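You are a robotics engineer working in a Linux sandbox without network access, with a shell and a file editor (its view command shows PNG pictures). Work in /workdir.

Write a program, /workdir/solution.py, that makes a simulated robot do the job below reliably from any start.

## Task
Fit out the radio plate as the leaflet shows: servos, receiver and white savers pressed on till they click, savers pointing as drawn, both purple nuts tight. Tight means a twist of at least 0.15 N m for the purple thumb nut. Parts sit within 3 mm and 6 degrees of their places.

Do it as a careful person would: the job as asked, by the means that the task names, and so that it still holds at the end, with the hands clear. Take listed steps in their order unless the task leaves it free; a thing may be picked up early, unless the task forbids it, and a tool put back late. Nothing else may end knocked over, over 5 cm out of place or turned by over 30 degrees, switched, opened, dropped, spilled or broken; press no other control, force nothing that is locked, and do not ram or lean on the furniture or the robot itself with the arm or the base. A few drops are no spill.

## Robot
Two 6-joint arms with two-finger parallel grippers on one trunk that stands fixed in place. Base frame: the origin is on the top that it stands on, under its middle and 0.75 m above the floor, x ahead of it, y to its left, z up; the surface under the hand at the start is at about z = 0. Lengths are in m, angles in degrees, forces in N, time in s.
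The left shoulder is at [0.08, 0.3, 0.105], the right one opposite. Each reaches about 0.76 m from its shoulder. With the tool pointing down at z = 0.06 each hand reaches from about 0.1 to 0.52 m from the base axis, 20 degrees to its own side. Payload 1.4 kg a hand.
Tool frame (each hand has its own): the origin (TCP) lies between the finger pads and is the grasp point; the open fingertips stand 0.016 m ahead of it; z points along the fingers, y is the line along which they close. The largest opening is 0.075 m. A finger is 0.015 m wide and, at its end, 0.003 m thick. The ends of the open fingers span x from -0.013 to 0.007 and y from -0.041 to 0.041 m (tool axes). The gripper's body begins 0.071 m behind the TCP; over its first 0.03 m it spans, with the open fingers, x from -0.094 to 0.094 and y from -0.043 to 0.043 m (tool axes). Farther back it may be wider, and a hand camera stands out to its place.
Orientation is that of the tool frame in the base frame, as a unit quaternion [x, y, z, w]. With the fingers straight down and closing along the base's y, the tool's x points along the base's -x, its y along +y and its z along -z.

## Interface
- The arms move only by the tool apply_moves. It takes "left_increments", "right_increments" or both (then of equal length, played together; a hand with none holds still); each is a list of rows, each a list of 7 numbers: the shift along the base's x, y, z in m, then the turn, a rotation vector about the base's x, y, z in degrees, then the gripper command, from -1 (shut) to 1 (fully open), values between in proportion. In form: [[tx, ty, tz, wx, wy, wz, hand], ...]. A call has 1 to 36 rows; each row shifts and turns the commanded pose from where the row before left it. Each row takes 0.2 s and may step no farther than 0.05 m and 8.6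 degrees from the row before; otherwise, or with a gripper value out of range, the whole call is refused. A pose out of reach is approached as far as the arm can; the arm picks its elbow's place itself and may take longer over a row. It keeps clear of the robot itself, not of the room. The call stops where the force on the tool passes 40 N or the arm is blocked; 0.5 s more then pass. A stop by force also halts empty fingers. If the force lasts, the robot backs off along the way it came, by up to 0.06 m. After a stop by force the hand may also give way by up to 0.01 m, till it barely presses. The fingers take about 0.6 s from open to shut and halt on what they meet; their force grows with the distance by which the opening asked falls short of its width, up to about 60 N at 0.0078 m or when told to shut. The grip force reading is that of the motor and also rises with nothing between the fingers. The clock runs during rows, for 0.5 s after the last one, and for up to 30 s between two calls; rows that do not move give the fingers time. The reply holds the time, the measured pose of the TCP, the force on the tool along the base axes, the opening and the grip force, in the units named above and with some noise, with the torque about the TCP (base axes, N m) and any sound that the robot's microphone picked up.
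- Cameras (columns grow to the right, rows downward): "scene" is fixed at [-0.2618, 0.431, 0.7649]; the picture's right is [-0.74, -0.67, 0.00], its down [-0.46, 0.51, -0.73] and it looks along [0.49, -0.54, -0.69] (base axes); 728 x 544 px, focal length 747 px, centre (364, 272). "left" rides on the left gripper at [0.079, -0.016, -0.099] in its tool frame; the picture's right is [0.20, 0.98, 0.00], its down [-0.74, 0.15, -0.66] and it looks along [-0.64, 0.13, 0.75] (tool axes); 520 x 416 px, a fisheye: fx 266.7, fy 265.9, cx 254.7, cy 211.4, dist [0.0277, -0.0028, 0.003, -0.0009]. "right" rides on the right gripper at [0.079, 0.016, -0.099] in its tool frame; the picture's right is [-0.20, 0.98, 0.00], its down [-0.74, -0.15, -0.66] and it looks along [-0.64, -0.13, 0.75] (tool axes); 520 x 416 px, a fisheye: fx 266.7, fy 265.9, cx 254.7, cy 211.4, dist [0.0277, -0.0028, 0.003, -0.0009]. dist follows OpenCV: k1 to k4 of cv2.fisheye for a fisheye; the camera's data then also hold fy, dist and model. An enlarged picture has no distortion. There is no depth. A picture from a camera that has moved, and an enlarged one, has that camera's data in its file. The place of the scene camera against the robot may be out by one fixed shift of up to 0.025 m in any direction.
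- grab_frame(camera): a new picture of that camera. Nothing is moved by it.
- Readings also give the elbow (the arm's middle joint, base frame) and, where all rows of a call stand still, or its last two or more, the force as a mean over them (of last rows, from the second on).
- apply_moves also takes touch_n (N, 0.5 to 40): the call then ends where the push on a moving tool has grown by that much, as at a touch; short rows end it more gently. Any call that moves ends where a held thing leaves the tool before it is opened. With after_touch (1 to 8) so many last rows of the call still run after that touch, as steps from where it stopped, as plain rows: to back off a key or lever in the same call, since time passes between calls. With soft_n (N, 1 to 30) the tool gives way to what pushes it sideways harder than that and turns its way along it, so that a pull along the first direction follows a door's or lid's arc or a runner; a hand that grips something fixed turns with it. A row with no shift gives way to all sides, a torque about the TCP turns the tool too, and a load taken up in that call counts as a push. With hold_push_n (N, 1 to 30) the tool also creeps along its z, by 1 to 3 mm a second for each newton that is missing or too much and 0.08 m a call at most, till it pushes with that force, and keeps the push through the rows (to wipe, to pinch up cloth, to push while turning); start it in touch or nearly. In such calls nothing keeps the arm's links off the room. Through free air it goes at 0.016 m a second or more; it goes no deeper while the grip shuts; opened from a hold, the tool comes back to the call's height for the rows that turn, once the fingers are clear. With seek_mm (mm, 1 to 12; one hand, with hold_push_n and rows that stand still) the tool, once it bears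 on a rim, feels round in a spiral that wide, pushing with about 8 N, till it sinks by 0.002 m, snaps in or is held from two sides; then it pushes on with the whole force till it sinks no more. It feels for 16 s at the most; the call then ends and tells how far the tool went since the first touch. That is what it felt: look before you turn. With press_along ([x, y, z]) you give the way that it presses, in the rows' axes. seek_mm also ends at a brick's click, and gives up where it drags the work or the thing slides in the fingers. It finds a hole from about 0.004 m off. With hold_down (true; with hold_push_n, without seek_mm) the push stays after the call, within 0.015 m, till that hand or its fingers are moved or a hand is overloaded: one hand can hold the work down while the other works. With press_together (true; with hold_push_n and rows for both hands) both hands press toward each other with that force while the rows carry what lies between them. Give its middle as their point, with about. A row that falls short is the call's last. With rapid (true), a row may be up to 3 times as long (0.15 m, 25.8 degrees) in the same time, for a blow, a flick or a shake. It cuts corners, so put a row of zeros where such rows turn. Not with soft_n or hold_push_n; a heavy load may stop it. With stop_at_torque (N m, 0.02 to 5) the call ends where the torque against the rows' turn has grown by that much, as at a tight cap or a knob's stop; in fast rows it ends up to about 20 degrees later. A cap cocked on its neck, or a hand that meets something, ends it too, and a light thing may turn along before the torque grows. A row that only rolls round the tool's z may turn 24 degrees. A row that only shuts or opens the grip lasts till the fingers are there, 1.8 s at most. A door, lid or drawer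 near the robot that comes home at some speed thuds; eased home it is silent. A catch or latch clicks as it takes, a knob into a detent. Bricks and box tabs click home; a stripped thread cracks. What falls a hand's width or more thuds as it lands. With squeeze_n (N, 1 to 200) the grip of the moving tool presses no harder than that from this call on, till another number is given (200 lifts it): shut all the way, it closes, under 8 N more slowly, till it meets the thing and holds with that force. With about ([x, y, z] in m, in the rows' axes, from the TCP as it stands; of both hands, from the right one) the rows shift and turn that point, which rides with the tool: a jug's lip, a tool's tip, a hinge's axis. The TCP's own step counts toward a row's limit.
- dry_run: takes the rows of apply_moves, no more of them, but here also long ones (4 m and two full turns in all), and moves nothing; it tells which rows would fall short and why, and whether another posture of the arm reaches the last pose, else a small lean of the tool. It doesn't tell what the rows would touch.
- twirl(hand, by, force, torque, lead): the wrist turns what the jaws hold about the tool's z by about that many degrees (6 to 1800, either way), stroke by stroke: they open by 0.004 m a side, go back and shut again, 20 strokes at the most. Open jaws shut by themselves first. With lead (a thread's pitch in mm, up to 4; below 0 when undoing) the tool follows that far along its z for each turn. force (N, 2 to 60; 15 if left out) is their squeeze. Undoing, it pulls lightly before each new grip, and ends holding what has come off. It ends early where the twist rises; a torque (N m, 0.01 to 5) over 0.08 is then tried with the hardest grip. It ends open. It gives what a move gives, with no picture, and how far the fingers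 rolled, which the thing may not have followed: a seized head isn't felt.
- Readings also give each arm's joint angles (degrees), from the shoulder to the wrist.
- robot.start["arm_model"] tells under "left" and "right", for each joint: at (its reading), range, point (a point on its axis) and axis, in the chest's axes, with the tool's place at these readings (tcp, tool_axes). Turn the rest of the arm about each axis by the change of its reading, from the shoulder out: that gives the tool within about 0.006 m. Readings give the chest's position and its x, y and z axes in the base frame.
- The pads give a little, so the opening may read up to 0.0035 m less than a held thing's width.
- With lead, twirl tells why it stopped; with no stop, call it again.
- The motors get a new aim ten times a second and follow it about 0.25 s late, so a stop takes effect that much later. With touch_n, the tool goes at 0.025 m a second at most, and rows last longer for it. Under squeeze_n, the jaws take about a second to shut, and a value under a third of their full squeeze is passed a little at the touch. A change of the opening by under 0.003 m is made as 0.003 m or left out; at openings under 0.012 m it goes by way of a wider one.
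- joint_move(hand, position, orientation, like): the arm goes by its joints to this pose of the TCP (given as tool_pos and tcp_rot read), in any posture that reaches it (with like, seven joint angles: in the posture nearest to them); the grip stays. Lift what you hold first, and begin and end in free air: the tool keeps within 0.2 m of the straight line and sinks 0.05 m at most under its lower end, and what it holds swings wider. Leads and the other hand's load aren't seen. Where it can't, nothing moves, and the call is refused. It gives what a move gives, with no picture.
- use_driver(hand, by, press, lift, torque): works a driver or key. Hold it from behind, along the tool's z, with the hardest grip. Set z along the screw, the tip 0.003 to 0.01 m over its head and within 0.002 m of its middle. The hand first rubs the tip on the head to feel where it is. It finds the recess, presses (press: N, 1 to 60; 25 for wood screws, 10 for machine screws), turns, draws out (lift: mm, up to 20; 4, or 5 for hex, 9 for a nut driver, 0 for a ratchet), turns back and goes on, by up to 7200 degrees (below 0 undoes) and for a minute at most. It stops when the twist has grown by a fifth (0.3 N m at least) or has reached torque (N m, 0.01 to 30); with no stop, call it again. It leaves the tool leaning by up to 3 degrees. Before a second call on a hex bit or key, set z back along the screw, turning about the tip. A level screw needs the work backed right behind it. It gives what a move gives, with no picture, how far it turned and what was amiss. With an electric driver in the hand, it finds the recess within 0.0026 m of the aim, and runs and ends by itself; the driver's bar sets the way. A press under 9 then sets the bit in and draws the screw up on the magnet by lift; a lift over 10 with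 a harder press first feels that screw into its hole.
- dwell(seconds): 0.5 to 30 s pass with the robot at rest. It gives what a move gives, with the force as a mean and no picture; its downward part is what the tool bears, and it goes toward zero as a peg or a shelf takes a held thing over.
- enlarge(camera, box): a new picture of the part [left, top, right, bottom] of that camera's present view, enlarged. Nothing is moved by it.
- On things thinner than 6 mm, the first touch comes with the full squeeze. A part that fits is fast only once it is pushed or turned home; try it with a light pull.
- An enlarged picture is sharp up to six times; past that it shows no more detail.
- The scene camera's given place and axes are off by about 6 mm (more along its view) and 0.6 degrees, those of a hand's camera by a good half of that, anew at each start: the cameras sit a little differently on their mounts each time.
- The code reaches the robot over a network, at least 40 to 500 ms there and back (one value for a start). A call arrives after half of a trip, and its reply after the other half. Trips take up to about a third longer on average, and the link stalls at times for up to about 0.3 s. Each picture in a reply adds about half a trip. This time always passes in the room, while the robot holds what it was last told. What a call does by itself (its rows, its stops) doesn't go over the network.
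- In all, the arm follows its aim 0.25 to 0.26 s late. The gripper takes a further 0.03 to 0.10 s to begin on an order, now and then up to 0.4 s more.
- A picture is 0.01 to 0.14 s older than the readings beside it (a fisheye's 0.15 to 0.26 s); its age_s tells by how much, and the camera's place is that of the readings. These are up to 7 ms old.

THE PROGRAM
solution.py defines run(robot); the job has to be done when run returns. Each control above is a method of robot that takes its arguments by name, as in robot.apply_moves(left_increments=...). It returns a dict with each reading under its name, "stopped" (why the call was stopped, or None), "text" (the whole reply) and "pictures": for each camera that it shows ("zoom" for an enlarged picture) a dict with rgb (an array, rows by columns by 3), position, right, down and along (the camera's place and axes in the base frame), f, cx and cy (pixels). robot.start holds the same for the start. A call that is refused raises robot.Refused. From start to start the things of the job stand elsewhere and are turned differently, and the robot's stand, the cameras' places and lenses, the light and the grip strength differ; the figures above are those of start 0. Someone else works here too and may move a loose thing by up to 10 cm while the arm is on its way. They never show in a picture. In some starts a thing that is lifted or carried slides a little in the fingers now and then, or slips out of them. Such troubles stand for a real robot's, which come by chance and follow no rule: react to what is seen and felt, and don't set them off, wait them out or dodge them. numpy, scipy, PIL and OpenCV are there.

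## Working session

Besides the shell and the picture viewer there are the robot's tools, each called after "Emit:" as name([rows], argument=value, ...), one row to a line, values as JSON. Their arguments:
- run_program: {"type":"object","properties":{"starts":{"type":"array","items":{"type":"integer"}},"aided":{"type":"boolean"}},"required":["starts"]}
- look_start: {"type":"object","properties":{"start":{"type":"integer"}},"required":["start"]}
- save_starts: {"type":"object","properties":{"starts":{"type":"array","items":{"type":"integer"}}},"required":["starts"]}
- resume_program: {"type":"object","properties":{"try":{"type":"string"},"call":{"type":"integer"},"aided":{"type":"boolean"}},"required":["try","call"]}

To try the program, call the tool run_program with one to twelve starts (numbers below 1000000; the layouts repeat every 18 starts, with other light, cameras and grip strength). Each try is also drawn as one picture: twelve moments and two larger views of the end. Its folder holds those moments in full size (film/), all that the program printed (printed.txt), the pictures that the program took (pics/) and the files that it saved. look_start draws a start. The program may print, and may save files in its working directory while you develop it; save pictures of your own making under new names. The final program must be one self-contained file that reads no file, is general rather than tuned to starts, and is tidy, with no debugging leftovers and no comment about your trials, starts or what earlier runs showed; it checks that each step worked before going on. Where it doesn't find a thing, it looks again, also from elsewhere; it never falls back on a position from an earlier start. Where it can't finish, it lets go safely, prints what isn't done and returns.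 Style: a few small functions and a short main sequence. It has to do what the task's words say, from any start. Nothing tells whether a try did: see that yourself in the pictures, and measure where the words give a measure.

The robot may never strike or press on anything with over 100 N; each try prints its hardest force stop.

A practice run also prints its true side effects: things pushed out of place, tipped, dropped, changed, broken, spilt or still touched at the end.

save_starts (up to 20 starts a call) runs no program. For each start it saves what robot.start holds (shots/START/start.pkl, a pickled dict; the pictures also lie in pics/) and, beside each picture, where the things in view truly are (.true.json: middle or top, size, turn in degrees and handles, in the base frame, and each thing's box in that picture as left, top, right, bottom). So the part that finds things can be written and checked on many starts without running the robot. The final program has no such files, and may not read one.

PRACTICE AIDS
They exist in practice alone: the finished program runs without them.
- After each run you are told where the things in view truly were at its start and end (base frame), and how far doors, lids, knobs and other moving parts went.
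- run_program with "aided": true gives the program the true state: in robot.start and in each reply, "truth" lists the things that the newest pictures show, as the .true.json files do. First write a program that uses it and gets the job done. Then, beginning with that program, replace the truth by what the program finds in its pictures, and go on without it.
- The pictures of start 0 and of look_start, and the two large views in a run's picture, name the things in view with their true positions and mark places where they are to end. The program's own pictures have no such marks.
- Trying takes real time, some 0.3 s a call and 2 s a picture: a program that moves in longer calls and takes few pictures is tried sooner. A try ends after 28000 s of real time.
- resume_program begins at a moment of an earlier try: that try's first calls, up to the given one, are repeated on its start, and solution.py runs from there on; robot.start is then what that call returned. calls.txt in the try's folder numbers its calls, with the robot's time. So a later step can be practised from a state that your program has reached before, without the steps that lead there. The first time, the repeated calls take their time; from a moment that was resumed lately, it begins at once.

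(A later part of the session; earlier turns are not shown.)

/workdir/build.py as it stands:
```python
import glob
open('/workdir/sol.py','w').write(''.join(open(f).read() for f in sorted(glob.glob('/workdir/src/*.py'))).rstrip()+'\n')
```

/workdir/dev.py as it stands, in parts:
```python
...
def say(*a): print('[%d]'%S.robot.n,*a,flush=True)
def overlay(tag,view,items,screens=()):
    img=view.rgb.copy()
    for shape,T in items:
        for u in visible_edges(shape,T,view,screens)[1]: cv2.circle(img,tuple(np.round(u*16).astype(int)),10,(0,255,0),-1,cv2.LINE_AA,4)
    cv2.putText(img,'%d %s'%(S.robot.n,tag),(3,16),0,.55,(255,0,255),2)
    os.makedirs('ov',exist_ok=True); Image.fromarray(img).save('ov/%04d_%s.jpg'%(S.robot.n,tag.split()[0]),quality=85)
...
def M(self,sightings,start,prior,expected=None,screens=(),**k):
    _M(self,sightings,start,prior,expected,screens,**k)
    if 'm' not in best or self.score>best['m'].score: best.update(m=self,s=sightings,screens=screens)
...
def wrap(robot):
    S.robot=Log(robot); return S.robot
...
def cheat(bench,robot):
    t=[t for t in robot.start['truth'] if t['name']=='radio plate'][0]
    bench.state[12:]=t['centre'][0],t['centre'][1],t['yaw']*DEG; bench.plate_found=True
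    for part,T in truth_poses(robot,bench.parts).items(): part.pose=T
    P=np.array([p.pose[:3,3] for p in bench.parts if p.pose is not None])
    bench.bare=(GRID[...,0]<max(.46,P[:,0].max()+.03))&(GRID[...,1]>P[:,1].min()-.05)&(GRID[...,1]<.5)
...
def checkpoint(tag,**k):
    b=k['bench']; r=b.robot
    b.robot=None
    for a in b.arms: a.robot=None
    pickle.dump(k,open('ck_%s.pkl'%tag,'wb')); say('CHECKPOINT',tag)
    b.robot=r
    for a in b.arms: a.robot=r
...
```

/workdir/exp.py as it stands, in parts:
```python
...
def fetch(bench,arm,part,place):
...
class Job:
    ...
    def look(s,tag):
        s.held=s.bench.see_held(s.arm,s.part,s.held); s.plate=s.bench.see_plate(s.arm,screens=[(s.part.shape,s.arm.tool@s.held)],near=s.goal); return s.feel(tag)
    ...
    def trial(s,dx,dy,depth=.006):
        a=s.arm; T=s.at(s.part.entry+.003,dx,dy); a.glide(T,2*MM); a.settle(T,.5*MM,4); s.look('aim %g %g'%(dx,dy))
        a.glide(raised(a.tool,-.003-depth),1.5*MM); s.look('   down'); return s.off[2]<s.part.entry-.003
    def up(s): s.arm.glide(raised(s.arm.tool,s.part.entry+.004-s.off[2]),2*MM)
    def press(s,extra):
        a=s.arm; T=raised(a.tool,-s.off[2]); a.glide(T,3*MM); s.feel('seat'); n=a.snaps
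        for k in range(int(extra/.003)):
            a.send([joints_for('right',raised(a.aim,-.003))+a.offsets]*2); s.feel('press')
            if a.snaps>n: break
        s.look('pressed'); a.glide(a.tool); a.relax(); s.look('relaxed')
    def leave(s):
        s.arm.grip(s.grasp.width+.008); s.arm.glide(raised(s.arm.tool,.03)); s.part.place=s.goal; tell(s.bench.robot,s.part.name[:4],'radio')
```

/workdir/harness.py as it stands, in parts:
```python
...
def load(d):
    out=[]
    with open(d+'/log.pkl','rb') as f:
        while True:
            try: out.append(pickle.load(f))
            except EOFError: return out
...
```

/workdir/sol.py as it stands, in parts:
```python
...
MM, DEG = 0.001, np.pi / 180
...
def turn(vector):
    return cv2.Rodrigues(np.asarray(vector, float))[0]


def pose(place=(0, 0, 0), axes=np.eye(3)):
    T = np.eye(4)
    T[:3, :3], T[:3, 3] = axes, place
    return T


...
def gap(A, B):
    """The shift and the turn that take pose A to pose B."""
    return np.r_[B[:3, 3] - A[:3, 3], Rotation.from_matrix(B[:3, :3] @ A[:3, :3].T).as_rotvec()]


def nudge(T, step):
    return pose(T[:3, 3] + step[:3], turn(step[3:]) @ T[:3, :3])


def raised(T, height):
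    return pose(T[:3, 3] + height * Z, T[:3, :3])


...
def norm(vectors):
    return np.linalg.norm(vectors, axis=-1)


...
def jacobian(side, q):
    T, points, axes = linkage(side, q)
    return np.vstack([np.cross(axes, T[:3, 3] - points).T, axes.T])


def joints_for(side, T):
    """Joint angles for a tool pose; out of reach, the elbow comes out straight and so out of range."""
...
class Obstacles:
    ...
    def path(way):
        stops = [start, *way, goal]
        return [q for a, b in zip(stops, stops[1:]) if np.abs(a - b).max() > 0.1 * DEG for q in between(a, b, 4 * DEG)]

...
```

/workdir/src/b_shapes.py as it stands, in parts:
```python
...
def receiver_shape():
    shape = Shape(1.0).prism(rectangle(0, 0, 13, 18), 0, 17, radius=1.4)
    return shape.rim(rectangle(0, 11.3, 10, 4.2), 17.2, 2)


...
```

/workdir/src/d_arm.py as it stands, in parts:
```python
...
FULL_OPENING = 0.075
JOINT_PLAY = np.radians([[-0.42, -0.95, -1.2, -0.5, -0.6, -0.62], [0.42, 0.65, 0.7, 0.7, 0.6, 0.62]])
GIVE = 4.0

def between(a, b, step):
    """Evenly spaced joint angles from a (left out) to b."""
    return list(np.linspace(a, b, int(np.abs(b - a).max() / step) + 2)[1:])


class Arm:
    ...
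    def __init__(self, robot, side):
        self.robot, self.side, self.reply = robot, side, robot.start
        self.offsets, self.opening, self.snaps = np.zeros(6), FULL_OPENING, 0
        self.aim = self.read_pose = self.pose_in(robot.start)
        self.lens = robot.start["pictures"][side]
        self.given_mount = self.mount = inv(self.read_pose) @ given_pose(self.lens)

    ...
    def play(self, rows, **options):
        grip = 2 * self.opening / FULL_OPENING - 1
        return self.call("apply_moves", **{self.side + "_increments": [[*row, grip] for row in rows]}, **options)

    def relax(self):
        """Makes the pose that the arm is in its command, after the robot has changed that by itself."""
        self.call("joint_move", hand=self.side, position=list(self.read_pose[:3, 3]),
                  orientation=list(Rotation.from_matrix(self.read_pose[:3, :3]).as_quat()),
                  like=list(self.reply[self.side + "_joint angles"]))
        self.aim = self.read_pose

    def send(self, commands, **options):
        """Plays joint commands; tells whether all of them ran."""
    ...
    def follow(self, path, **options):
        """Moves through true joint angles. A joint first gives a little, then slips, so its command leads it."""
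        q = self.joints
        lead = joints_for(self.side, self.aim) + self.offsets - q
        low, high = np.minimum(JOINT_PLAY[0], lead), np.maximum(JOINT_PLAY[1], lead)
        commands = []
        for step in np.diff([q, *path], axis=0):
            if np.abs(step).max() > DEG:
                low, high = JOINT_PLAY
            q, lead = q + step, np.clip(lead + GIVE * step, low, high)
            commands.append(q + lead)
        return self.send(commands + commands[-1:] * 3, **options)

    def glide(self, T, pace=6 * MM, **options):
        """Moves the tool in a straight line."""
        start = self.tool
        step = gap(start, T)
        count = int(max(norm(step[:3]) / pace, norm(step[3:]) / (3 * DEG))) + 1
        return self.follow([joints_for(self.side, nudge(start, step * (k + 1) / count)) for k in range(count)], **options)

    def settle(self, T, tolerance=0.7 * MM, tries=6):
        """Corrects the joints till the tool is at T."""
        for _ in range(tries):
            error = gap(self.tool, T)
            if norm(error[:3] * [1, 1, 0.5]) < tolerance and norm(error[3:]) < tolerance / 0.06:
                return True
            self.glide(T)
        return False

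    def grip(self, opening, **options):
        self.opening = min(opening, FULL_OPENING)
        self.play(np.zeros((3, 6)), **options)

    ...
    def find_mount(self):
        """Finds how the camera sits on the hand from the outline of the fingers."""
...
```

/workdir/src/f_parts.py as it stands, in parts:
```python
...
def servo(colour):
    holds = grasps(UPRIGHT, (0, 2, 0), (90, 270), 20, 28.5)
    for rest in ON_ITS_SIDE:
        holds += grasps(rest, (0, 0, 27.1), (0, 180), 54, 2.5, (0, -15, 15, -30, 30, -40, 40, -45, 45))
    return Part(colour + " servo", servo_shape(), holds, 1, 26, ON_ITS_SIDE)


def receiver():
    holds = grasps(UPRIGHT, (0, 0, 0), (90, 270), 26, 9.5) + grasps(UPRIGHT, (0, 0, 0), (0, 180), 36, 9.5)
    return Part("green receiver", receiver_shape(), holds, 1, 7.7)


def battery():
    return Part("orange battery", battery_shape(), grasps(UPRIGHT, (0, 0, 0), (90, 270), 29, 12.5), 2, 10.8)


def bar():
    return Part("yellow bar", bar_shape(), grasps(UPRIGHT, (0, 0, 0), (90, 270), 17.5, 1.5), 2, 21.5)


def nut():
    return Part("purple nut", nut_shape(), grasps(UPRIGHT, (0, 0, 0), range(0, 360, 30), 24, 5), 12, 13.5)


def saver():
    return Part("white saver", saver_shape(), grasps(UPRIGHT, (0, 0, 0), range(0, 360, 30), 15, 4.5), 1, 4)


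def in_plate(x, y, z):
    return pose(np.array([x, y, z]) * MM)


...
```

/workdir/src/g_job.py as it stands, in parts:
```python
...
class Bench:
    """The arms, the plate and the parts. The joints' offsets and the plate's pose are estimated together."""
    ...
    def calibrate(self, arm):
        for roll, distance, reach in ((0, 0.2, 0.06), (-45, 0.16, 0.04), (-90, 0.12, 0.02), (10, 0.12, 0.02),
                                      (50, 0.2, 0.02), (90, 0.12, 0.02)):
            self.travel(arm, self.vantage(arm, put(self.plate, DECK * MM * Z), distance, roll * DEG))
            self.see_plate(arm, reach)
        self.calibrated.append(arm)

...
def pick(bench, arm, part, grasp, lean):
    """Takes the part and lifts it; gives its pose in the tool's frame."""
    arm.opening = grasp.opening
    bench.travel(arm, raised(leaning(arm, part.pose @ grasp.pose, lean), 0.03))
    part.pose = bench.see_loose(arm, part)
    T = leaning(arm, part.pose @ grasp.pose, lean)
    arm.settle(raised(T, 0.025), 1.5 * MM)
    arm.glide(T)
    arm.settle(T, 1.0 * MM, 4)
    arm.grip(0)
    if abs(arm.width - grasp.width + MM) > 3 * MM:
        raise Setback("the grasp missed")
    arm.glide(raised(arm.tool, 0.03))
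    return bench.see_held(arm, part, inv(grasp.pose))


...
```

```bash
cd /workdir; cat > tmp/js.py <<'E'
from sol import *; from harness import load; import sys
np.set_printoptions(precision=2,suppress=True,linewidth=200,sign=' ',floatmode='fixed')
def trace(run,side='right'):
    L=load('runs/'+run); P=lambda r:pose(r[side+'_tool_pos'],Rotation.from_quat(r[side+'_tcp_rot']).as_matrix()); aim=P(L[0][3]); out=[]
    for n,name,k,r in L[1:]:
        if name=='joint_move' and k['hand']==side: aim=pose(k['position'],Rotation.from_quat(k['orientation']).as_matrix()); out.append((n,[joints_for(side,aim)],joints_for(side,P(r)),r))
        if name=='apply_moves' and side+'_increments' in k:
            C=[]
            for row in k[side+'_increments']: aim=nudge(aim,np.r_[row[:3],np.array(row[3:6])*DEG]); C.append(joints_for(side,aim))
            out.append((n,C,joints_for(side,P(r)),r))
    return out
if __name__=='__main__':
    T=trace(sys.argv[1])
    for (n0,C0,q0,_),(n,C,q,r) in zip(T,T[1:]):
        if int(sys.argv[2])<=n<=int(sys.argv[3]): print(n,len(C),'dcmd',(C[-1]-C0[-1])/DEG,'dq',(q-q0)/DEG,'lead',(C[-1]-q)/DEG)
E
./py tmp/js.py 019_start12 49 108
```

```text
49 8 dcmd [ 0.39  1.17  0.71 -2.34 -0.34 -0.01] dq [ 0.36  0.56  0.99 -1.04  0.00  0.13] lead [ 0.16  1.42  0.10 -0.32 -0.95  0.33]
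50 4 dcmd [-0.84  0.65 -1.90  0.91 -0.35 -0.67] dq [-0.31  1.00 -0.51  0.24 -0.39 -0.08] lead [-0.37  1.06 -1.29  0.35 -0.91 -0.25]
51 4 dcmd [ 0.24 -1.76 -0.09 -0.28  0.19 -0.26] dq [ 0.03 -0.09  0.02 -0.14 -0.10 -0.10] lead [-0.16 -0.61 -1.40  0.21 -0.61 -0.42]
52 4 dcmd [ 0.08 -0.61 -0.11  0.40  0.72  0.24] dq [-0.03  0.04 -0.35  0.15  0.05  0.09] lead [-0.05 -1.26 -1.16  0.46  0.06 -0.27]
53 4 dcmd [ 0.23 -0.31  1.22 -0.37  0.48 -0.20] dq [ 0.14 -0.10  0.13 -0.18  0.05 -0.08] lead [ 0.04 -1.47 -0.06  0.28  0.49 -0.39]
56 10 dcmd [-0.00  1.40  2.30 -2.61 -0.00 -0.00] dq [ 0.12 -0.57  1.16 -0.90  0.09  0.12] lead [-0.08  0.50  1.08 -1.44  0.40 -0.51]
59 5 dcmd [-0.00 -0.46 -3.01  2.90 -0.00 -0.00] dq [-0.15 -0.01 -0.87  0.48  0.05 -0.14] lead [ 0.07  0.05 -1.06  0.99  0.36 -0.37]
60 6 dcmd [-1.07 -1.99  3.34 -2.11 -0.41 -0.83] dq [-0.60 -0.50  1.58 -0.60 -0.12 -0.50] lead [-0.40 -1.43  0.70 -0.52  0.07 -0.70]
61 4 dcmd [ 0.11 -0.48  0.00 -0.02  0.21 -0.08] dq [ 0.00 -0.46  0.14  0.01  0.09 -0.10] lead [-0.29 -1.45  0.56 -0.55  0.19 -0.68]
62 4 dcmd [ 0.10 -0.02 -0.69 -0.03 -0.25  0.12] dq [ 0.01 -0.07  0.07 -0.10 -0.06  0.01] lead [-0.20 -1.40 -0.20 -0.48 -0.00 -0.57]
63 4 dcmd [ 0.06  0.27 -1.05  0.34  0.02  0.07] dq [ 0.03  0.04 -0.12  0.08 -0.00  0.03] lead [-0.17 -1.17 -1.12 -0.21  0.02 -0.53]
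64 4 dcmd [-0.10  0.06 -0.16 -0.04  0.03 -0.09] dq [-0.06  0.01 -0.11 -0.01 -0.05  0.06] lead [-0.22 -1.12 -1.18 -0.25  0.11 -0.68]
67 10 dcmd [-0.00  1.45  3.38 -2.11 -0.00 -0.00] dq [ 0.04  0.01  1.56 -1.98  0.04 -0.18] lead [-0.26  0.32  0.64 -0.38  0.07 -0.51]
70 7 dcmd [-0.00 -1.21 -3.49  2.88 -0.00 -0.00] dq [ 0.03  0.04 -1.77  1.62  0.20  0.04] lead [-0.29 -0.93 -1.07  0.88 -0.13 -0.54]
71 4 dcmd [-0.23  1.67 -0.40  0.18 -0.60 -0.12] dq [-0.11  0.07 -0.33  0.12 -0.21 -0.11] lead [-0.41  0.67 -1.15  0.94 -0.52 -0.55]
72 4 dcmd [ 0.06  0.26  0.27  0.06  0.39  0.36] dq [ 0.04 -0.02 -0.05  0.11  0.15  0.05] lead [-0.39  0.95 -0.83  0.89 -0.28 -0.24]
73 4 dcmd [-0.06  0.28  0.52 -0.27 -0.38  0.13] dq [-0.05  0.46 -0.09  0.00 -0.19 -0.06] lead [-0.40  0.78 -0.21  0.61 -0.47 -0.05]
74 4 dcmd [ 0.10 -0.87  0.98 -0.29  0.57  0.43] dq [-0.00 -0.08  0.09 -0.08  0.10  0.11] lead [-0.30 -0.01  0.68  0.40  0.00  0.27]
75 4 dcmd [ 0.12 -0.49  0.12  0.09  0.07 -0.13] dq [-0.01 -0.08  0.10 -0.02  0.00 -0.01] lead [-0.18 -0.42  0.71  0.50  0.08  0.15]
78 10 dcmd [-0.00  1.42  1.71 -2.86 -0.00 -0.00] dq [ 0.01  0.08  2.06 -1.98 -0.05  0.00] lead [-0.18  0.91  0.36 -0.37  0.12  0.14]
81 8 dcmd [-0.00 -1.59 -3.53  3.33 -0.00 -0.00] dq [ 0.08 -0.05 -1.85  2.00  0.05 -0.03] lead [-0.27 -0.62 -1.33  0.96  0.07  0.17]
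82 5 dcmd [-0.35  0.40 -0.33  0.45  0.89  0.58] dq [-0.19 -0.06 -0.22  0.07  0.40  0.05] lead [-0.44 -0.16 -1.43  1.34  0.55  0.71]
83 4 dcmd [-0.02  0.70 -0.11  0.38 -0.23  0.09] dq [ 0.01  0.10 -0.14  0.38  0.06  0.48] lead [-0.46  0.44 -1.40  1.34  0.26  0.32]
86 10 dcmd [-0.00  0.57  3.68 -3.75 -0.00  0.00] dq [ 0.12  0.23  1.55 -1.62 -0.31  0.12] lead [-0.58  0.77  0.73 -0.80  0.57  0.20]
89 8 dcmd [-0.00 -1.32 -3.73  3.52 -0.00 -0.00] dq [-0.13  0.03 -1.83  1.75  0.10 -0.02] lead [-0.45 -0.58 -1.17  0.98  0.46  0.22]
90 5 dcmd [ 1.32 -0.72  1.90  0.09  0.30  0.88] dq [ 0.35 -0.21  0.25 -0.01  0.14  0.46] lead [ 0.52 -1.09  0.47  1.08  0.62  0.64]
91 4 dcmd [ 0.10 -0.14  0.35  0.10  0.02  0.02] dq [ 0.23 -0.05  0.65 -0.09  0.01  0.11] lead [ 0.40 -1.19  0.18  1.27  0.64  0.55]
92 4 dcmd [-0.62 -0.10 -1.90  0.19  0.02 -0.43] dq [-0.09  0.09 -0.55  0.61  0.47  0.03] lead [-0.14 -1.38 -1.17  0.86  0.19  0.09]
93 4 dcmd [-0.19 -0.19  0.15 -1.77 -1.24 -0.60] dq [-0.20  0.04  0.02 -0.26 -0.36 -0.09] lead [-0.14 -1.61 -1.04 -0.66 -0.69 -0.43]
94 4 dcmd [ 0.71 -0.23  0.05 -0.16 -0.09 -0.17] dq [ 0.34 -0.18 -0.04 -0.19  0.04  0.01] lead [ 0.23 -1.65 -0.95 -0.63 -0.82 -0.61]
97 10 dcmd [-0.00  1.43  3.20 -1.99 -0.00 -0.00] dq [-0.00  0.09  1.92 -2.20 -0.36 -0.12] lead [ 0.23 -0.31  0.33 -0.42 -0.46 -0.49]
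100 9 dcmd [-0.00 -0.88 -3.63  3.48 -0.00 -0.00] dq [ 0.02 -0.02 -2.10  1.81  0.10  0.03] lead [ 0.21 -1.17 -1.20  1.25 -0.55 -0.52]
101 6 dcmd [-1.29 -0.82  3.02 -0.11 -0.88 -0.75] dq [-0.42 -0.20  1.00  0.15 -0.53 -0.33] lead [-0.66 -1.79  0.82  1.00 -0.90 -0.94]
102 4 dcmd [-0.24 -0.62  0.12 -0.85 -0.30 -0.32] dq [-0.39 -0.72  0.29 -0.20 -0.47 -0.61] lead [-0.51 -1.69  0.66  0.34 -0.73 -0.65]
103 4 dcmd [ 0.75  0.48 -0.82  0.14  0.84  1.45] dq [ 0.27 -0.05  0.06 -0.08  0.10  0.14] lead [-0.03 -1.15 -0.23  0.56  0.00  0.66]
104 4 dcmd [-0.51  0.73 -1.12  0.25  0.35  0.15] dq [-0.22  0.12 -0.13  0.11  0.05  0.25] lead [-0.33 -0.55 -1.22  0.69  0.30  0.55]
105 4 dcmd [ 0.47  0.12 -0.09 -0.03  0.08 -0.52] dq [ 0.16  0.02 -0.07  0.05 -0.00 -0.06] lead [-0.02 -0.45 -1.24  0.62  0.38  0.09]
108 10 dcmd [-0.00  1.41  3.55 -3.09 -0.00 -0.00] dq [ 0.15 -0.13  0.89 -0.72  0.15  0.03] lead [-0.16  1.08  1.43 -1.75  0.23  0.06]
```

```bash
cd /workdir; cat > solution.py <<'E'
import sys; sys.path.insert(0,'/workdir')
from exp import *
def run(robot):
    robot=wrap(robot); arm=Arm(robot,'right'); np.set_printoptions(precision=2)
    for P in (pose((.22,-.05,.13),turn(-.8*Z)@DOWN),pose((.36,-.12,.13),turn(.5*Z)@DOWN)):
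        q=joints_for('right',P); arm.follow(between(arm.joints,q,4*DEG))
        down=joints_for('right',raised(P,-.01))-q; say('down',down/DEG); s=np.where(down>1e-4,1,-1); s[4]=1
        for name,run,prof in (('a',1.5,(1,1,.6,.3,.1,0,0)),('b',1.5,(1,1,.8,.6,.4,.3,.2,.1,.05,0,0)),('c',1.5,(1,1,0,0,0)),('d',.7,(1,1,.6,.3,.1,0,0))):
            lead=np.where(s>0,JOINT_PLAY[1],JOINT_PLAY[0]); back=s*(np.ptp(JOINT_PLAY,axis=0)+run*DEG); M=[];E=[]
            for k in range(10):
                arm.send([q+lead-back*f for f in prof]); miss=q-arm.joints; M.append(lead+miss); E.append(gap(P,arm.tool)[:3]); lead=lead+(1 if k==0 else .5)*miss
            arm.send([joints_for('right',raised(arm.aim,-.0015*k)) for k in (1,2,2,2)]); e=gap(P,arm.tool)[:3]
            E=np.array(E)/MM; say(name,'lead',np.mean(M,0)/DEG,'sd',np.std(M,0)/DEG,'lat',norm(E[:,:2]).round(1),'then',e/MM-E[-1])
E
```

```text
(no output)
```

Emit:
run_program(starts=[12,3])

```text
start 12: the program ran to its end; ended at 187 s after 90 calls; force stops 0; side effects: none; picture: runs/020_start12/film.png
truly, at the start (base frame, m): radio plate middle [0.187, -0.089, 0.045], turned -114.0 degrees; orange battery pack middle [0.329, -0.06, 0.015], turned 92.0 degrees; yellow battery bar middle [0.343, -0.348, 0.004], turned -99.0 degrees; blue servo middle [0.325, -0.135, 0.01], turned 28.0 degrees; white servo saver middle [0.42, -0.322, 0.006], turned 78.0 degrees; red servo middle [0.32, 0.078, 0.01], turned 41.0 degrees; white servo saver middle [0.182, 0.067, 0.006], turned -138.0 degrees; green receiver middle [0.36, -0.235, 0.009], turned 0.0 degrees; purple thumb nut middle [0.338, 0.006, 0.008], turned 51.0 degrees; purple thumb nut middle [0.489, -0.354, 0.008], turned 131.0 degrees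; intake trumpet middle [0.409, 0.273, 0.021], turned -90.0 degrees; intake trumpet middle [0.405, 0.325, 0.021], turned -90.0 degrees; intake trumpet middle [0.405, 0.221, 0.021], turned -90.0 degrees; brass thumb nut middle [0.47, 0.31, 0.008], turned -90.0 degrees; cylinder head middle [0.324, 0.25, 0.017], turned -90.0 degrees; brass thumb nut middle [0.47, 0.245, 0.008], turned -90.0 degrees
truly, at the end (base frame, m): radio plate middle [0.187, -0.089, 0.045], turned -114.0 degrees; orange battery pack middle [0.329, -0.06, 0.015], turned 92.0 degrees; yellow battery bar middle [0.343, -0.348, 0.004], turned -99.0 degrees; blue servo middle [0.325, -0.135, 0.01], turned 28.0 degrees; white servo saver middle [0.42, -0.322, 0.006], turned 78.0 degrees; red servo middle [0.32, 0.078, 0.01], turned 41.0 degrees; white servo saver middle [0.182, 0.067, 0.006], turned -138.0 degrees; green receiver middle [0.36, -0.235, 0.009], turned 0.0 degrees; purple thumb nut middle [0.338, 0.006, 0.008], turned 51.0 degrees; purple thumb nut middle [0.489, -0.354, 0.008], turned 131.0 degrees; intake trumpet middle [0.409, 0.273, 0.021], turned -90.0 degrees; intake trumpet middle [0.405, 0.325, 0.021], turned -90.0 degrees; intake trumpet middle [0.405, 0.221, 0.021], turned -90.0 degrees; brass thumb nut middle [0.47, 0.31, 0.008], turned -90.0 degrees; cylinder head middle [0.324, 0.25, 0.017], turned -90.0 degrees; brass thumb nut middle [0.47, 0.245, 0.008], turned -90.0 degrees
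[1] down [ 0.    0.03  2.24 -2.27  0.    0.  ]
[12] a lead [-0.42  0.94  0.64 -0.84  0.55 -0.59] sd [0.11 0.19 0.26 0.14 0.1  0.17] lat [1.5 0.8 0.3 0.8 0.5 1.  0.8 1.4 0.9 1.7] then [ 0.1  0.6 -3.1]
[23] b lead [-0.31  1.06  0.35 -0.46  0.7  -0.4 ] sd [0.1  0.1  0.14 0.11 0.12 0.19] lat [2.  0.1 0.1 0.7 0.6 0.6 0.9 0.8 1.1 1. ] then [ 0.4  0.3 -3.1]
[34] c lead [-0.26  0.7   0.29 -0.28  0.71 -0.58] sd [0.18 0.21 0.27 0.2  0.11 0.17] lat [0.8 0.5 0.9 1.7 0.3 1.8 0.8 1.2 1.9 0.4] then [ 1.1  1.  -2. ]
[45] d lead [-0.31  0.88  0.39 -0.21  0.81 -0.56] sd [0.08 0.06 0.14 0.16 0.11 0.22] lat [0.2 1.  0.8 0.8 1.2 0.4 0.3 2.3 0.8 0.8] then [-0.7 -0.9 -3.3]
[46] down [ 0.   -0.28  2.7  -2.42  0.    0.  ]
[57] a lead [-0.28 -1.9   0.64 -0.67  0.9  -0.56] sd [0.09 0.22 0.36 0.19 0.07 0.1 ] lat [1.2 0.6 1.6 1.  0.6 1.1 1.  0.8 0.6 0.8] then [-0.2 -0.3 -2.9]
[68] b lead [-0.34 -1.87  0.72 -0.75  0.9  -0.55] sd [0.09 0.23 0.34 0.2  0.1  0.11] lat [0.6 1.1 0.5 0.3 1.  0.5 1.2 0.1 0.5 0.5] then [ 0.1 -0.1 -2.2]
[79] c lead [-0.19 -1.57  0.72 -0.81  0.75 -0.74] sd [0.18 0.19 0.44 0.23 0.11 0.16] lat [0.4 3.  1.1 0.6 0.4 1.7 2.5 1.9 2.2 1.7] then [-0.4 -0.3 -3.3]
[90] d lead [-0.42 -1.42  0.67 -0.46  0.87 -0.72] sd [0.07 0.4  0.24 0.15 0.11 0.11] lat [0.9 0.7 0.8 2.1 0.9 0.9 0.9 1.1 1.1 1.1] then [ 0.4 -0.8 -2.5]

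start 3: the program ran to its end; ended at 205 s after 90 calls; force stops 0; side effects: none; picture: runs/020_start3/film.png
truly, at the start (base frame, m): radio plate middle [0.255, -0.189, 0.045], turned -111.0 degrees; orange battery pack middle [0.307, 0.003, 0.015], turned -93.0 degrees; yellow battery bar middle [0.285, -0.35, 0.004], turned -63.0 degrees; blue servo middle [0.417, -0.019, 0.01], turned 112.0 degrees; white servo saver middle [0.408, -0.158, 0.006], turned -132.0 degrees; red servo middle [0.111, 0.03, 0.01], turned -134.0 degrees; white servo saver middle [0.428, 0.047, 0.006], turned 0.0 degrees; green receiver middle [0.482, -0.001, 0.009], turned -126.0 degrees; purple thumb nut middle [0.425, -0.296, 0.008], turned 162.0 degrees; purple thumb nut middle [0.209, -0.366, 0.008], turned 155.0 degrees; intake trumpet middle [0.409, 0.273, 0.021], turned -90.0 degrees; intake trumpet middle [0.405, 0.325, 0.021], turned -90.0 degrees; intake trumpet middle [0.405, 0.221, 0.021], turned -90.0 degrees; brass thumb nut middle [0.47, 0.31, 0.008], turned -90.0 degrees; cylinder head middle [0.324, 0.25, 0.017], turned -90.0 degrees; brass thumb nut middle [0.47, 0.245, 0.008], turned -90.0 degrees
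truly, at the end (base frame, m): radio plate middle [0.255, -0.189, 0.045], turned -111.0 degrees; orange battery pack middle [0.307, 0.003, 0.015], turned -93.0 degrees; yellow battery bar middle [0.285, -0.35, 0.004], turned -63.0 degrees; blue servo middle [0.417, -0.019, 0.01], turned 112.0 degrees; white servo saver middle [0.408, -0.158, 0.006], turned -132.0 degrees; red servo middle [0.111, 0.03, 0.01], turned -134.0 degrees; white servo saver middle [0.428, 0.047, 0.006], turned 0.0 degrees; green receiver middle [0.482, -0.001, 0.009], turned -126.0 degrees; purple thumb nut middle [0.425, -0.296, 0.008], turned 162.0 degrees; purple thumb nut middle [0.209, -0.366, 0.008], turned 155.0 degrees; intake trumpet middle [0.409, 0.273, 0.021], turned -90.0 degrees; intake trumpet middle [0.405, 0.325, 0.021], turned -90.0 degrees; intake trumpet middle [0.405, 0.221, 0.021], turned -90.0 degrees; brass thumb nut middle [0.47, 0.31, 0.008], turned -90.0 degrees; cylinder head middle [0.324, 0.25, 0.017], turned -90.0 degrees; brass thumb nut middle [0.47, 0.245, 0.008], turned -90.0 degrees
[1] down [ 0.    0.03  2.24 -2.27  0.    0.  ]
[12] a lead [-0.47  0.92  0.61 -0.73  0.76 -0.59] sd [0.08 0.14 0.23 0.15 0.03 0.17] lat [1.5 1.  1.5 0.6 0.4 0.4 0.6 0.7 1.6 1.2] then [ 0.8  0.5 -1.4]
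[23] b lead [-0.46  1.08  0.42 -0.45  0.9  -0.5 ] sd [0.05 0.14 0.24 0.17 0.13 0.11] lat [1.2 0.9 1.3 0.7 0.7 1.2 0.6 0.9 0.6 0.2] then [ 0.1 -0.4 -2.9]
[34] c lead [-0.18  0.88  0.3  -0.53  0.97 -0.39] sd [0.17 0.26 0.28 0.21 0.1  0.14] lat [1.1 0.9 1.3 1.6 1.8 0.7 2.7 1.5 0.9 1. ] then [ 1.   0.9 -2.2]
[45] d lead [-0.4   1.19  0.13 -0.28  0.75 -0.5 ] sd [0.11 0.12 0.18 0.11 0.09 0.15] lat [1.9 0.3 0.7 0.9 0.6 0.2 1.1 1.  1.1 0.7] then [ 0.4  0.1 -2.5]
[46] down [ 0.   -0.28  2.7  -2.42  0.    0.  ]
[57] a lead [-0.39 -1.6   0.55 -0.72  0.95 -0.6 ] sd [0.07 0.23 0.23 0.21 0.09 0.19] lat [0.7 0.8 0.5 1.1 0.8 0.7 1.  0.1 0.9 0.5] then [-0.2 -0.3 -2.2]
[68] b lead [-0.45 -1.59  0.7  -0.83  0.94 -0.59] sd [0.09 0.16 0.27 0.18 0.15 0.15] lat [1.2 0.2 0.3 0.8 0.2 0.2 0.7 0.5 1.6 0.6] then [ 0.2 -0.2 -3.1]
[79] c lead [-0.3  -1.56  0.99 -1.18  1.   -0.65] sd [0.16 0.18 0.32 0.23 0.09 0.19] lat [2.1 1.1 1.5 1.7 0.6 0.3 1.  1.9 0.7 1.1] then [-0.2 -0.2 -3.6]
[90] d lead [-0.58 -1.39  0.64 -0.91  0.95 -0.75] sd [0.1  0.14 0.22 0.16 0.04 0.14] lat [1.5 1.4 1.6 1.  0.6 0.4 1.3 0.3 0.5 0.8] then [-0.5 -0.4 -3.2]
```

```bash
cd /workdir; python3 - <<'E'
s=open('src/d_arm.py').read()
s=s.replace("JOINT_PLAY = np.radians([[-0.42, -0.95, -1.2, -0.5, -0.6, -0.62], [0.42, 0.65, 0.7, 0.7, 0.6, 0.62]])\nGIVE = 4.0",
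"JOINT_PLAY = np.radians([[-0.42, -1.4, -1.25, -0.6, -0.65, -0.58], [0.42, 0.95, 0.55, 0.95, 0.75, 0.6]])\nGIVE = np.array([2.5, 8, 6, 4, 4, 4])")
old=s[s.index("    def settle(self"):s.index("    def grip(self")]
new='''    def land(self, T, tolerance, tries=6):
        """Comes down on T with a short run-up of every joint, learning their play, till it is near enough sideways."""
        q = joints_for(self.side, T)
        run_up = np.linalg.solve(jacobian(self.side, q), [0, 0, -10 * MM, 0, 0, 0])
        run_up[[0, 1, 4, 5]] = np.maximum(run_up[[0, 1, 4, 5]], 0) + DEG
        way = (run_up > 0).astype(int), np.arange(6)
        for attempt in range(tries):
            back = run_up + np.sign(run_up) * np.ptp(JOINT_PLAY, axis=0)
            if not self.send([q + self.joint_play[way] - back * k for k in (1, 1, 0.8, 0.6, 0.4, 0.3, 0.2, 0.1, 0.05, 0, 0)]):
                return
            self.joint_play[way] += 0.6 * np.clip(q - self.joints, -0.6 * DEG, 0.6 * DEG)
            self.joint_play = self.joint_play.clip(JOINT_PLAY - 0.8 * DEG, JOINT_PLAY + 0.8 * DEG)
            if norm(gap(self.tool, T)[:3] * [1, 1, 0.35]) < tolerance * (1 + 0.12 * attempt):
                return

    def press(self, force):
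        """Pushes along the tool for a moment, and eases off again."""
        self.play(np.zeros((12, 6)), hold_push_n=force)
        self.relax()

'''
s=s.replace(old,new)
s=s.replace("low, high = np.minimum(JOINT_PLAY[0], lead), np.maximum(JOINT_PLAY[1], lead)","low, high = np.minimum(self.joint_play[0], lead), np.maximum(self.joint_play[1], lead)").replace("                low, high = JOINT_PLAY\n","                low, high = self.joint_play\n")
s=s.replace("self.offsets, self.opening, self.snaps = np.zeros(6), FULL_OPENING, 0","self.offsets, self.joint_play, self.opening, self.snaps = np.zeros(6), JOINT_PLAY.copy(), FULL_OPENING, 0")
open('src/d_arm.py','w').write(s)
s=open('src/g_job.py').read()
s=s.replace('''    arm.settle(raised(T, 0.025), 1.5 * MM)
    arm.glide(T)
    arm.settle(T, 1.0 * MM, 4)
''','''    arm.land(raised(T, 0.014), 1.2 * MM)
    arm.glide(T, 3 * MM)
    say('PICK', gap(T, arm.tool) / U, arm.reply[arm.side + '_contact_force'])
''')
open('src/g_job.py','w').write(s)
s=open('src/f_parts.py').read()
s=s.replace('receiver_shape(), holds, 1, 7.7)','receiver_shape(), holds, 1, 6)').replace('29, 12.5), 2, 10.8)','29, 12), 2, 9)').replace('17.5, 1.5), 2, 21.5)','18, 1.5), 2, 17.5)').replace('24, 5), 12, 13.5)','24, 5), 12, 9.5)')
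open('src/f_parts.py','w').write(s)
s=open('dev.py').read()
s=s.replace("def overlay(","sol.say=say; sol.U=U\ndef overlay(",1)
open('dev.py','w').write(s)
s=open('exp.py').read()
s=s.replace("a.glide(T,2*MM); a.settle(T,.5*MM,4);","a.land(T,.6*MM);")
s=s.replace("return s.off[2]<s.part.entry-.003","return s.off[2]<s.part.entry-min(.003,s.part.entry/2.5)")
old=s[s.index("    def press"):s.index("    def leave")]
s=s.replace(old,'''    def press(s,*forces):
        a=s.arm; T=raised(a.tool,-s.off[2]-.002); a.glide(T,3*MM); s.look('seat'); n=a.snaps
        for f in forces:
            a.press(f); s.look('pressed %d'%f)
            if a.snaps>n: break
    def put(s,tries=5):
        for k in range(tries):
            if s.trial(0,0): return True
            s.up()
''')
open('exp.py','w').write(s)
E
python3 build.py; cat > solution.py <<'E'
import sys; sys.path.insert(0,'/workdir')
from exp import *
def run(robot):
    robot=wrap(robot)
    parts=[servo('blue'),servo('red'),receiver(),battery(),bar(),nut(),nut(),saver(),saver()]
    bench=Bench(robot,parts); cheat(bench,robot); arm=bench.arms[0]
    arm.find_mount(); bench.calibrate(arm)
    for part,place,forces in zip(parts,[in_plate(-74,0,16),in_plate(-30,0,16),in_plate(14,0,43.5),in_plate(66,0,43.5),in_plate(66,0,72.5),in_plate(66,35,80.5)],[(15,20,25,30),(20,25,30),(8,12,16,20,25,30),(6,),(6,),()]):
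        j=Job(bench,arm,part,*fetch(bench,arm,part,place)); j.look('hover'); checkpoint(part.name.split()[0],bench=bench,j=j)
        j.put()
        if not forces: return
        j.press(*forces); j.leave()
E
```

```text
(no output)
```

Emit:
run_program(starts=[12], aided=true)

```text
start 12: the program ran to its end; ended at 511 s after 303 calls; force stops 1, the hardest at 40 N; side effects: radio nut is still touched; picture: runs/021_start12/film.png
truly, at the start (base frame, m): radio plate middle [0.187, -0.089, 0.045], turned -114.0 degrees; orange battery pack middle [0.329, -0.06, 0.015], turned 92.0 degrees; yellow battery bar middle [0.343, -0.348, 0.004], turned -99.0 degrees; blue servo middle [0.325, -0.135, 0.01], turned 28.0 degrees; white servo saver middle [0.42, -0.322, 0.006], turned 78.0 degrees; red servo middle [0.32, 0.078, 0.01], turned 41.0 degrees; white servo saver middle [0.182, 0.067, 0.006], turned -138.0 degrees; green receiver middle [0.36, -0.235, 0.009], turned 0.0 degrees; purple thumb nut middle [0.338, 0.006, 0.008], turned 51.0 degrees; purple thumb nut middle [0.489, -0.354, 0.008], turned 131.0 degrees; intake trumpet middle [0.409, 0.273, 0.021], turned -90.0 degrees; intake trumpet middle [0.405, 0.325, 0.021], turned -90.0 degrees; intake trumpet middle [0.405, 0.221, 0.021], turned -90.0 degrees; brass thumb nut middle [0.47, 0.31, 0.008], turned -90.0 degrees; cylinder head middle [0.324, 0.25, 0.017], turned -90.0 degrees; brass thumb nut middle [0.47, 0.245, 0.008], turned -90.0 degrees
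truly, at the end (base frame, m): radio plate middle [0.187, -0.089, 0.045], turned -114.0 degrees; orange battery pack middle [0.16, -0.15, 0.058], turned -114.0 degrees; yellow battery bar middle [0.16, -0.149, 0.076], turned -114.0 degrees; blue servo middle [0.217, -0.022, 0.038], turned -114.0 degrees; white servo saver middle [0.42, -0.322, 0.006], turned 78.0 degrees; red servo middle [0.199, -0.062, 0.038], turned -114.0 degrees; white servo saver middle [0.182, 0.067, 0.006], turned -138.0 degrees; green receiver middle [0.181, -0.102, 0.052], turned -114.0 degrees; purple thumb nut middle [0.192, -0.164, 0.092], turned -27.0 degrees; purple thumb nut middle [0.489, -0.354, 0.008], turned 131.0 degrees; intake trumpet middle [0.409, 0.273, 0.021], turned -90.0 degrees; intake trumpet middle [0.405, 0.325, 0.021], turned -90.0 degrees; intake trumpet middle [0.405, 0.221, 0.021], turned -90.0 degrees; brass thumb nut middle [0.47, 0.31, 0.008], turned -90.0 degrees; cylinder head middle [0.324, 0.25, 0.017], turned -90.0 degrees; brass thumb nut middle [0.47, 0.245, 0.008], turned -90.0 degrees
1, 1.8]
[267] see_held score 0.58/198 [ 0.   0.1 -0.7  0.9 -0.8 -0.1] 1.0s
[268] see_plate score 0.65/261 (array([-0.4, -0.3, -0.9, -0.3, -0.1,  0.1]), array([ 197.8,  -89.9, -114.4]), array([-0.3,  0.2, -0.3, -1.5,  1.9,  3.4])) 1.0s
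[268] OFF yellow b seat [ 0.1  0.   0.5  0.2 -2.3  0.1] F [1.3, 0.3, 6.0]
[271] see_held score 0.53/199 [-0.6 -0.1  0.3 -0.1  0.5  0.1] 1.0s
[272] see_plate score 0.67/261 (array([-0.5, -0.4, -0.6, -0.3, -0.1,  0.1]), array([ 197.6,  -89.7, -114.4]), array([-0.2,  0.2, -0.3, -1.5,  1.9,  3.4])) 1.0s
[272] OFF yellow b pressed 6 [ 0.1  0.6  0.2 -0.3 -2.3  0. ] F [-0.7, -0.4, 3.7]
[275] truth [('radio pla', [0.187, -0.089, 0.045], -114.0, 0), ('yellow ba', [0.159, -0.149, 0.076], -114.0, 0)]
[278] see_loose score 0.62/175 [11.  -0.8  1.1  0.   0.   2.6] 0.9s
[282] PICK [-0.5  0.4  0.6  0.1 -0.1 -0.1] [0.3, -1.0, 2.1]
[285] see_held score 0.59/142 [-0.1  0.   0.2  0.3 -0.5 -0.1] 0.9s
[285] WIDTH purple nut 0.0235
[287] see_held score 0.61/142 [ 0.1 -0.  -0.1  0.1  0.3 -0. ] 1.3s
[288] see_plate score 0.62/233 (array([-0. , -1.8, -0. ,  0.2,  0.1, -0.5]), array([ 197.9,  -90. , -114.5]), array([-0.3,  0.2, -0.3, -1.5,  1.9,  3.4])) 1.2s
[288] OFF purple n hover [-3.8 -1.5 25.6  0.8  0.5  0.4] F [1.9, 3.0, 0.5]
[288] CHECKPOINT purple
[292] see_held score 0.62/141 [-0.2 -0.1  0.2  0.  -0.1 -0.1] 1.0s
[293] see_plate score 0.65/222 (array([-0.2, -0.2, -0.5,  0.3,  0.2, -0.1]), array([ 197.7,  -89.9, -114.4]), array([-0.2,  0.2, -0.3, -1.5,  1.9,  3.4])) 1.0s
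[293] OFF purple n aim 0 0 [ 1.3  0.5 14.1  0.2  0.2 -0.3] F [0.1, -0.7, 1.4]
[295] see_held score 0.63/142 [ 0.2  0.  -0.2  0.   0.2 -0. ] 1.0s
[296] see_plate score 0.65/224 (array([-0.3, -0.2, -0.7,  0.3,  0.2, -0.1]), array([ 197.6,  -89.8, -114.4]), array([-0.2,  0.2, -0.3, -1.5,  1.9,  3.4])) 1.1s
[296] OFF purple n    down [ 2.2  0.1 11.1  0.6 -0.2 -0.5] F [1.9, 0.5, 10.0]
[299] see_held score 0.62/141 [-0.1  0.   0.1 -0.1 -0.1 -0. ] 1.0s
[300] see_plate score 0.63/218 (array([ 0.1, -0.2, -0.4,  0.3,  0.1, -0.1]), array([ 197.6,  -89.8, -114.4]), array([-0.2,  0.2, -0.3, -1.5,  1.9,  3.4])) 1.1s
[300] OFF purple n aim 0 0 [ 0.5  0.3 12.1 -0.1 -0.1  0. ] F [1.6, -1.3, 1.8]
[302] see_held score 0.61/142 [ 0.2  0.  -0.1  0.1  0.3 -0. ] 1.0s
[303] see_plate score 0.66/221 (array([-0.1, -0.5, -0.5,  0.3,  0.2,  0. ]), array([ 197.5,  -89.8, -114.4]), array([-0.2,  0.2, -0.3, -1.5,  1.9,  3.4])) 1.0s
[303] OFF purple n    down [-0.1 -0.2  5.9  0.3 -0.3 -0.3] F [1.1, 0.9, 7.6]
```

```bash
cd /workdir; grep -v see_ runs/021_start12/printed.txt | cut -c1-160
```

```text
[6] find_mount score 0.67/723 [-2.1 -0.1  8.1 -0.1 -0.   0.2] 6.2s
[24] PICK [ 0.2  0.7  0.4  0.1  0.1 -0.1] [-0.4, -1.5, 2.0]
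[27] WIDTH blue servo 0.0529
[38] PICK [ 2.1  1.5  0.7  0.1 -0.4 -0.2] [-0.4, -0.2, 2.9]
[41] WIDTH blue servo 0.0189
[44] OFF blue ser hover [-2.3  2.8 37.1  1.4 -0.2 -0.3] F [0.4, -0.6, 0.6]
[44] CHECKPOINT blue
[48] OFF blue ser aim 0 0 [ 1.1  0.9 29.9  0.3 -0.4  0.1] F [1.5, -0.3, 1.8]
[51] OFF blue ser    down [ 0.2 -0.2 20.2 -0.7 -0.5 -0.2] F [0.9, -0.4, 1.3]
[54] OFF blue ser seat [ 0.8  2.8 -0.6  1.1 -0.1  0.2] F [1.6, 0.7, 7.7]
[58] OFF blue ser pressed 15 [ 0.4  2.5 -0.6  1.2  0.3 -0. ] F [-0.6, -0.7, 4.7]
[59]   >> apply_moves heard: snap
[62] OFF blue ser pressed 20 [-0.2 -0.6  1.3 -0.4  0.6 -0.1] F [0.4, 1.3, 0.8]
[65] truth [('radio pla', [0.187, -0.089, 0.045], -114.0, 0), ('blue serv', [0.217, -0.021, 0.038], -114.0, 0)]
[71] PICK [-1.  -0.3  0.3 -0.   0.3 -0.2] [1.2, -0.6, 1.6]
[74] WIDTH red servo 0.0529
[80]   >> apply_moves stopped in row 1 (right hand): the force on the tool passed its limit at 40 N (the readings are from after the stop); the commanded pose i
[90] PICK [-0.8 -0.2 -0.4 -0.2  0.4 -0. ] [-0.5, -1.2, 1.8]
[93] WIDTH red servo 0.0189
[96] OFF red serv hover [ 9.  -3.8 37.4 -0.3 -2.4 -0.1] F [-0.4, -0.3, 1.0]
[96] CHECKPOINT red
[104] OFF red serv aim 0 0 [ 3.7 -0.3 28.9  0.3 -1.2 -0.3] F [0.5, -0.6, 0.9]
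[107] OFF red serv    down [ 3.7 -0.2 26.1  0.2 -1.1 -0.3] F [2.2, -1.3, 8.2]
[116] OFF red serv aim 0 0 [ 3.8  0.  29.   0.1 -1.1 -0.3] F [0.9, -0.9, 0.9]
[119] OFF red serv    down [ 4.  -0.2 26.   0.  -1.2 -0.4] F [1.7, -0.1, 9.9]
[128] OFF red serv aim 0 0 [ 3.6  0.1 28.5 -0.1 -0.9 -0.3] F [1.0, -0.3, 1.6]
[131] OFF red serv    down [ 4.3 -0.2 26.  -0.1 -1.  -0.4] F [2.9, 0.1, 9.2]
[140] OFF red serv aim 0 0 [ 2.4 -0.7 29.9 -0.1 -0.7 -0.4] F [-0.3, -1.3, 1.9]
[143] OFF red serv    down [ 0.2 -0.8 20.6 -0.  -0.8 -0.6] F [0.5, -0.6, 0.3]
[146] OFF red serv seat [ 0.8  2.5 -0.3  1.6 -0.3 -0.2] F [1.9, -0.2, 7.7]
[147]   >> apply_moves heard: snap
[150] OFF red serv pressed 20 [ 0.5  2.8 -1.6  1.6  0.2 -0.3] F [0.8, 0.9, 0.3]
[153] truth [('radio pla', [0.187, -0.089, 0.045], -114.0, 0), ('red servo', [0.199, -0.062, 0.038], -114.0, 0)]
[160] PICK [-0.6  0.1 -1.7 -0.1  0.1  0.1] [0.6, -1.5, 2.2]
[163] WIDTH green receiver 0.0248
[167] OFF green re hover [ 0.2  0.7 20.6  0.2  0.4  0.2] F [2.7, 2.4, 0.6]
[167] CHECKPOINT green
[171] OFF green re aim 0 0 [-0.6  0.1  8.6  0.5  0.4  0.2] F [0.3, -1.2, 2.4]
[174] OFF green re    down [-0.  -0.3  4.9  0.6  0.4  0.2] F [2.6, -0.8, 9.4]
[179] OFF green re aim 0 0 [-0.1 -0.2  9.6 -0.7 -0.1 -0.1] F [0.6, -0.7, 0.9]
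[182] OFF green re    down [-0.1  0.1  1.8  0.1  0.1  0.1] F [1.3, -0.9, 7.9]
[185] OFF green re seat [-0.2  0.3  0.8  0.1 -0.1 -0.3] F [1.4, -0.7, 8.2]
[189] OFF green re pressed 8 [-0.2  0.4  0.8  0.2 -0.1 -0.2] F [0.5, 0.1, 4.5]
[193] OFF green re pressed 12 [-0.3  0.3  0.9  0.3  0.4 -0.2] F [-0.4, -0.8, 4.2]
[194]   >> apply_moves heard: snap
[197] OFF green re pressed 16 [-0.2  0.1  0.2  0.3  1.3 -0. ] F [0.5, -0.7, 1.4]
[200] truth [('radio pla', [0.187, -0.089, 0.045], -114.0, 0), ('green rec', [0.181, -0.102, 0.052], -114.0, 0)]
[205] PICK [ 0.6  0.4 -0.5  0.1 -0.2 -0.1] [0.4, -0.6, 1.6]
[208] WIDTH orange battery 0.0284
[212] OFF orange b hover [ 2.4  0.5 19.4  0.8 -1.   1.3] F [-0.4, 0.6, 0.1]
[212] CHECKPOINT orange
[217] OFF orange b aim 0 0 [ 1.2  1.8 12.6  0.1 -0.  -0. ] F [1.6, 0.1, 0.7]
[220] OFF orange b    down [ 1.4  2.6  7.7  0.6 -0.2 -0.2] F [-0.5, 0.6, 7.3]
[225] OFF orange b aim 0 0 [ 0.4  0.8 11.8  0.1 -0.2 -0.1] F [1.8, -0.9, 0.0]
[228] OFF orange b    down [0.4 0.6 7.2 0.5 0.3 0.1] F [-1.4, -0.2, 4.9]
[232] OFF orange b aim 0 0 [ 0.7  0.9 11.6 -0.2 -0.6 -0.2] F [1.6, -0.8, 1.9]
[235] OFF orange b    down [ 0.3 -0.1  2.3 -0.3 -0.6 -0.4] F [0.7, -0.2, 0.4]
[238] OFF orange b seat [ 0.5  0.7  0.1  2.2 -0.7 -0.5] F [0.5, 0.1, 4.4]
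[242] OFF orange b pressed 6 [ 0.6  1.7  1.3  2.3  0.2 -0.7] F [0.2, -0.7, 2.3]
[245] truth [('radio pla', [0.187, -0.089, 0.045], -114.0, 0), ('orange ba', [0.16, -0.149, 0.058], -115.0, 0)]
[251] PICK [ 0.2  1.2  1.3 -0.   0.2  0.1] [0.1, -1.7, 1.9]
[254] WIDTH yellow bar 0.017
[257] OFF yellow b hover [-1.3 -0.2 31.7  0.3  0.6 -0.1] F [2.9, 0.4, 1.6]
[257] CHECKPOINT yellow
[262] OFF yellow b aim 0 0 [ 1.1  0.2 20.3 -0.6 -0.9 -0.2] F [-0.2, -1.0, 1.4]
[265] OFF yellow b    down [ 0.6  0.2 11.3 -0.7 -1.5 -0.2] F [0.9, -1.1, 1.8]
[268] OFF yellow b seat [ 0.1  0.   0.5  0.2 -2.3  0.1] F [1.3, 0.3, 6.0]
[272] OFF yellow b pressed 6 [ 0.1  0.6  0.2 -0.3 -2.3  0. ] F [-0.7, -0.4, 3.7]
[275] truth [('radio pla', [0.187, -0.089, 0.045], -114.0, 0), ('yellow ba', [0.159, -0.149, 0.076], -114.0, 0)]
[282] PICK [-0.5  0.4  0.6  0.1 -0.1 -0.1] [0.3, -1.0, 2.1]
[285] WIDTH purple nut 0.0235
[288] OFF purple n hover [-3.8 -1.5 25.6  0.8  0.5  0.4] F [1.9, 3.0, 0.5]
[288] CHECKPOINT purple
[293] OFF purple n aim 0 0 [ 1.3  0.5 14.1  0.2  0.2 -0.3] F [0.1, -0.7, 1.4]
[296] OFF purple n    down [ 2.2  0.1 11.1  0.6 -0.2 -0.5] F [1.9, 0.5, 10.0]
[300] OFF purple n aim 0 0 [ 0.5  0.3 12.1 -0.1 -0.1  0. ] F [1.6, -1.3, 1.8]
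[303] OFF purple n    down [-0.1 -0.2  5.9  0.3 -0.3 -0.3] F [1.1, 0.9, 7.6]
```

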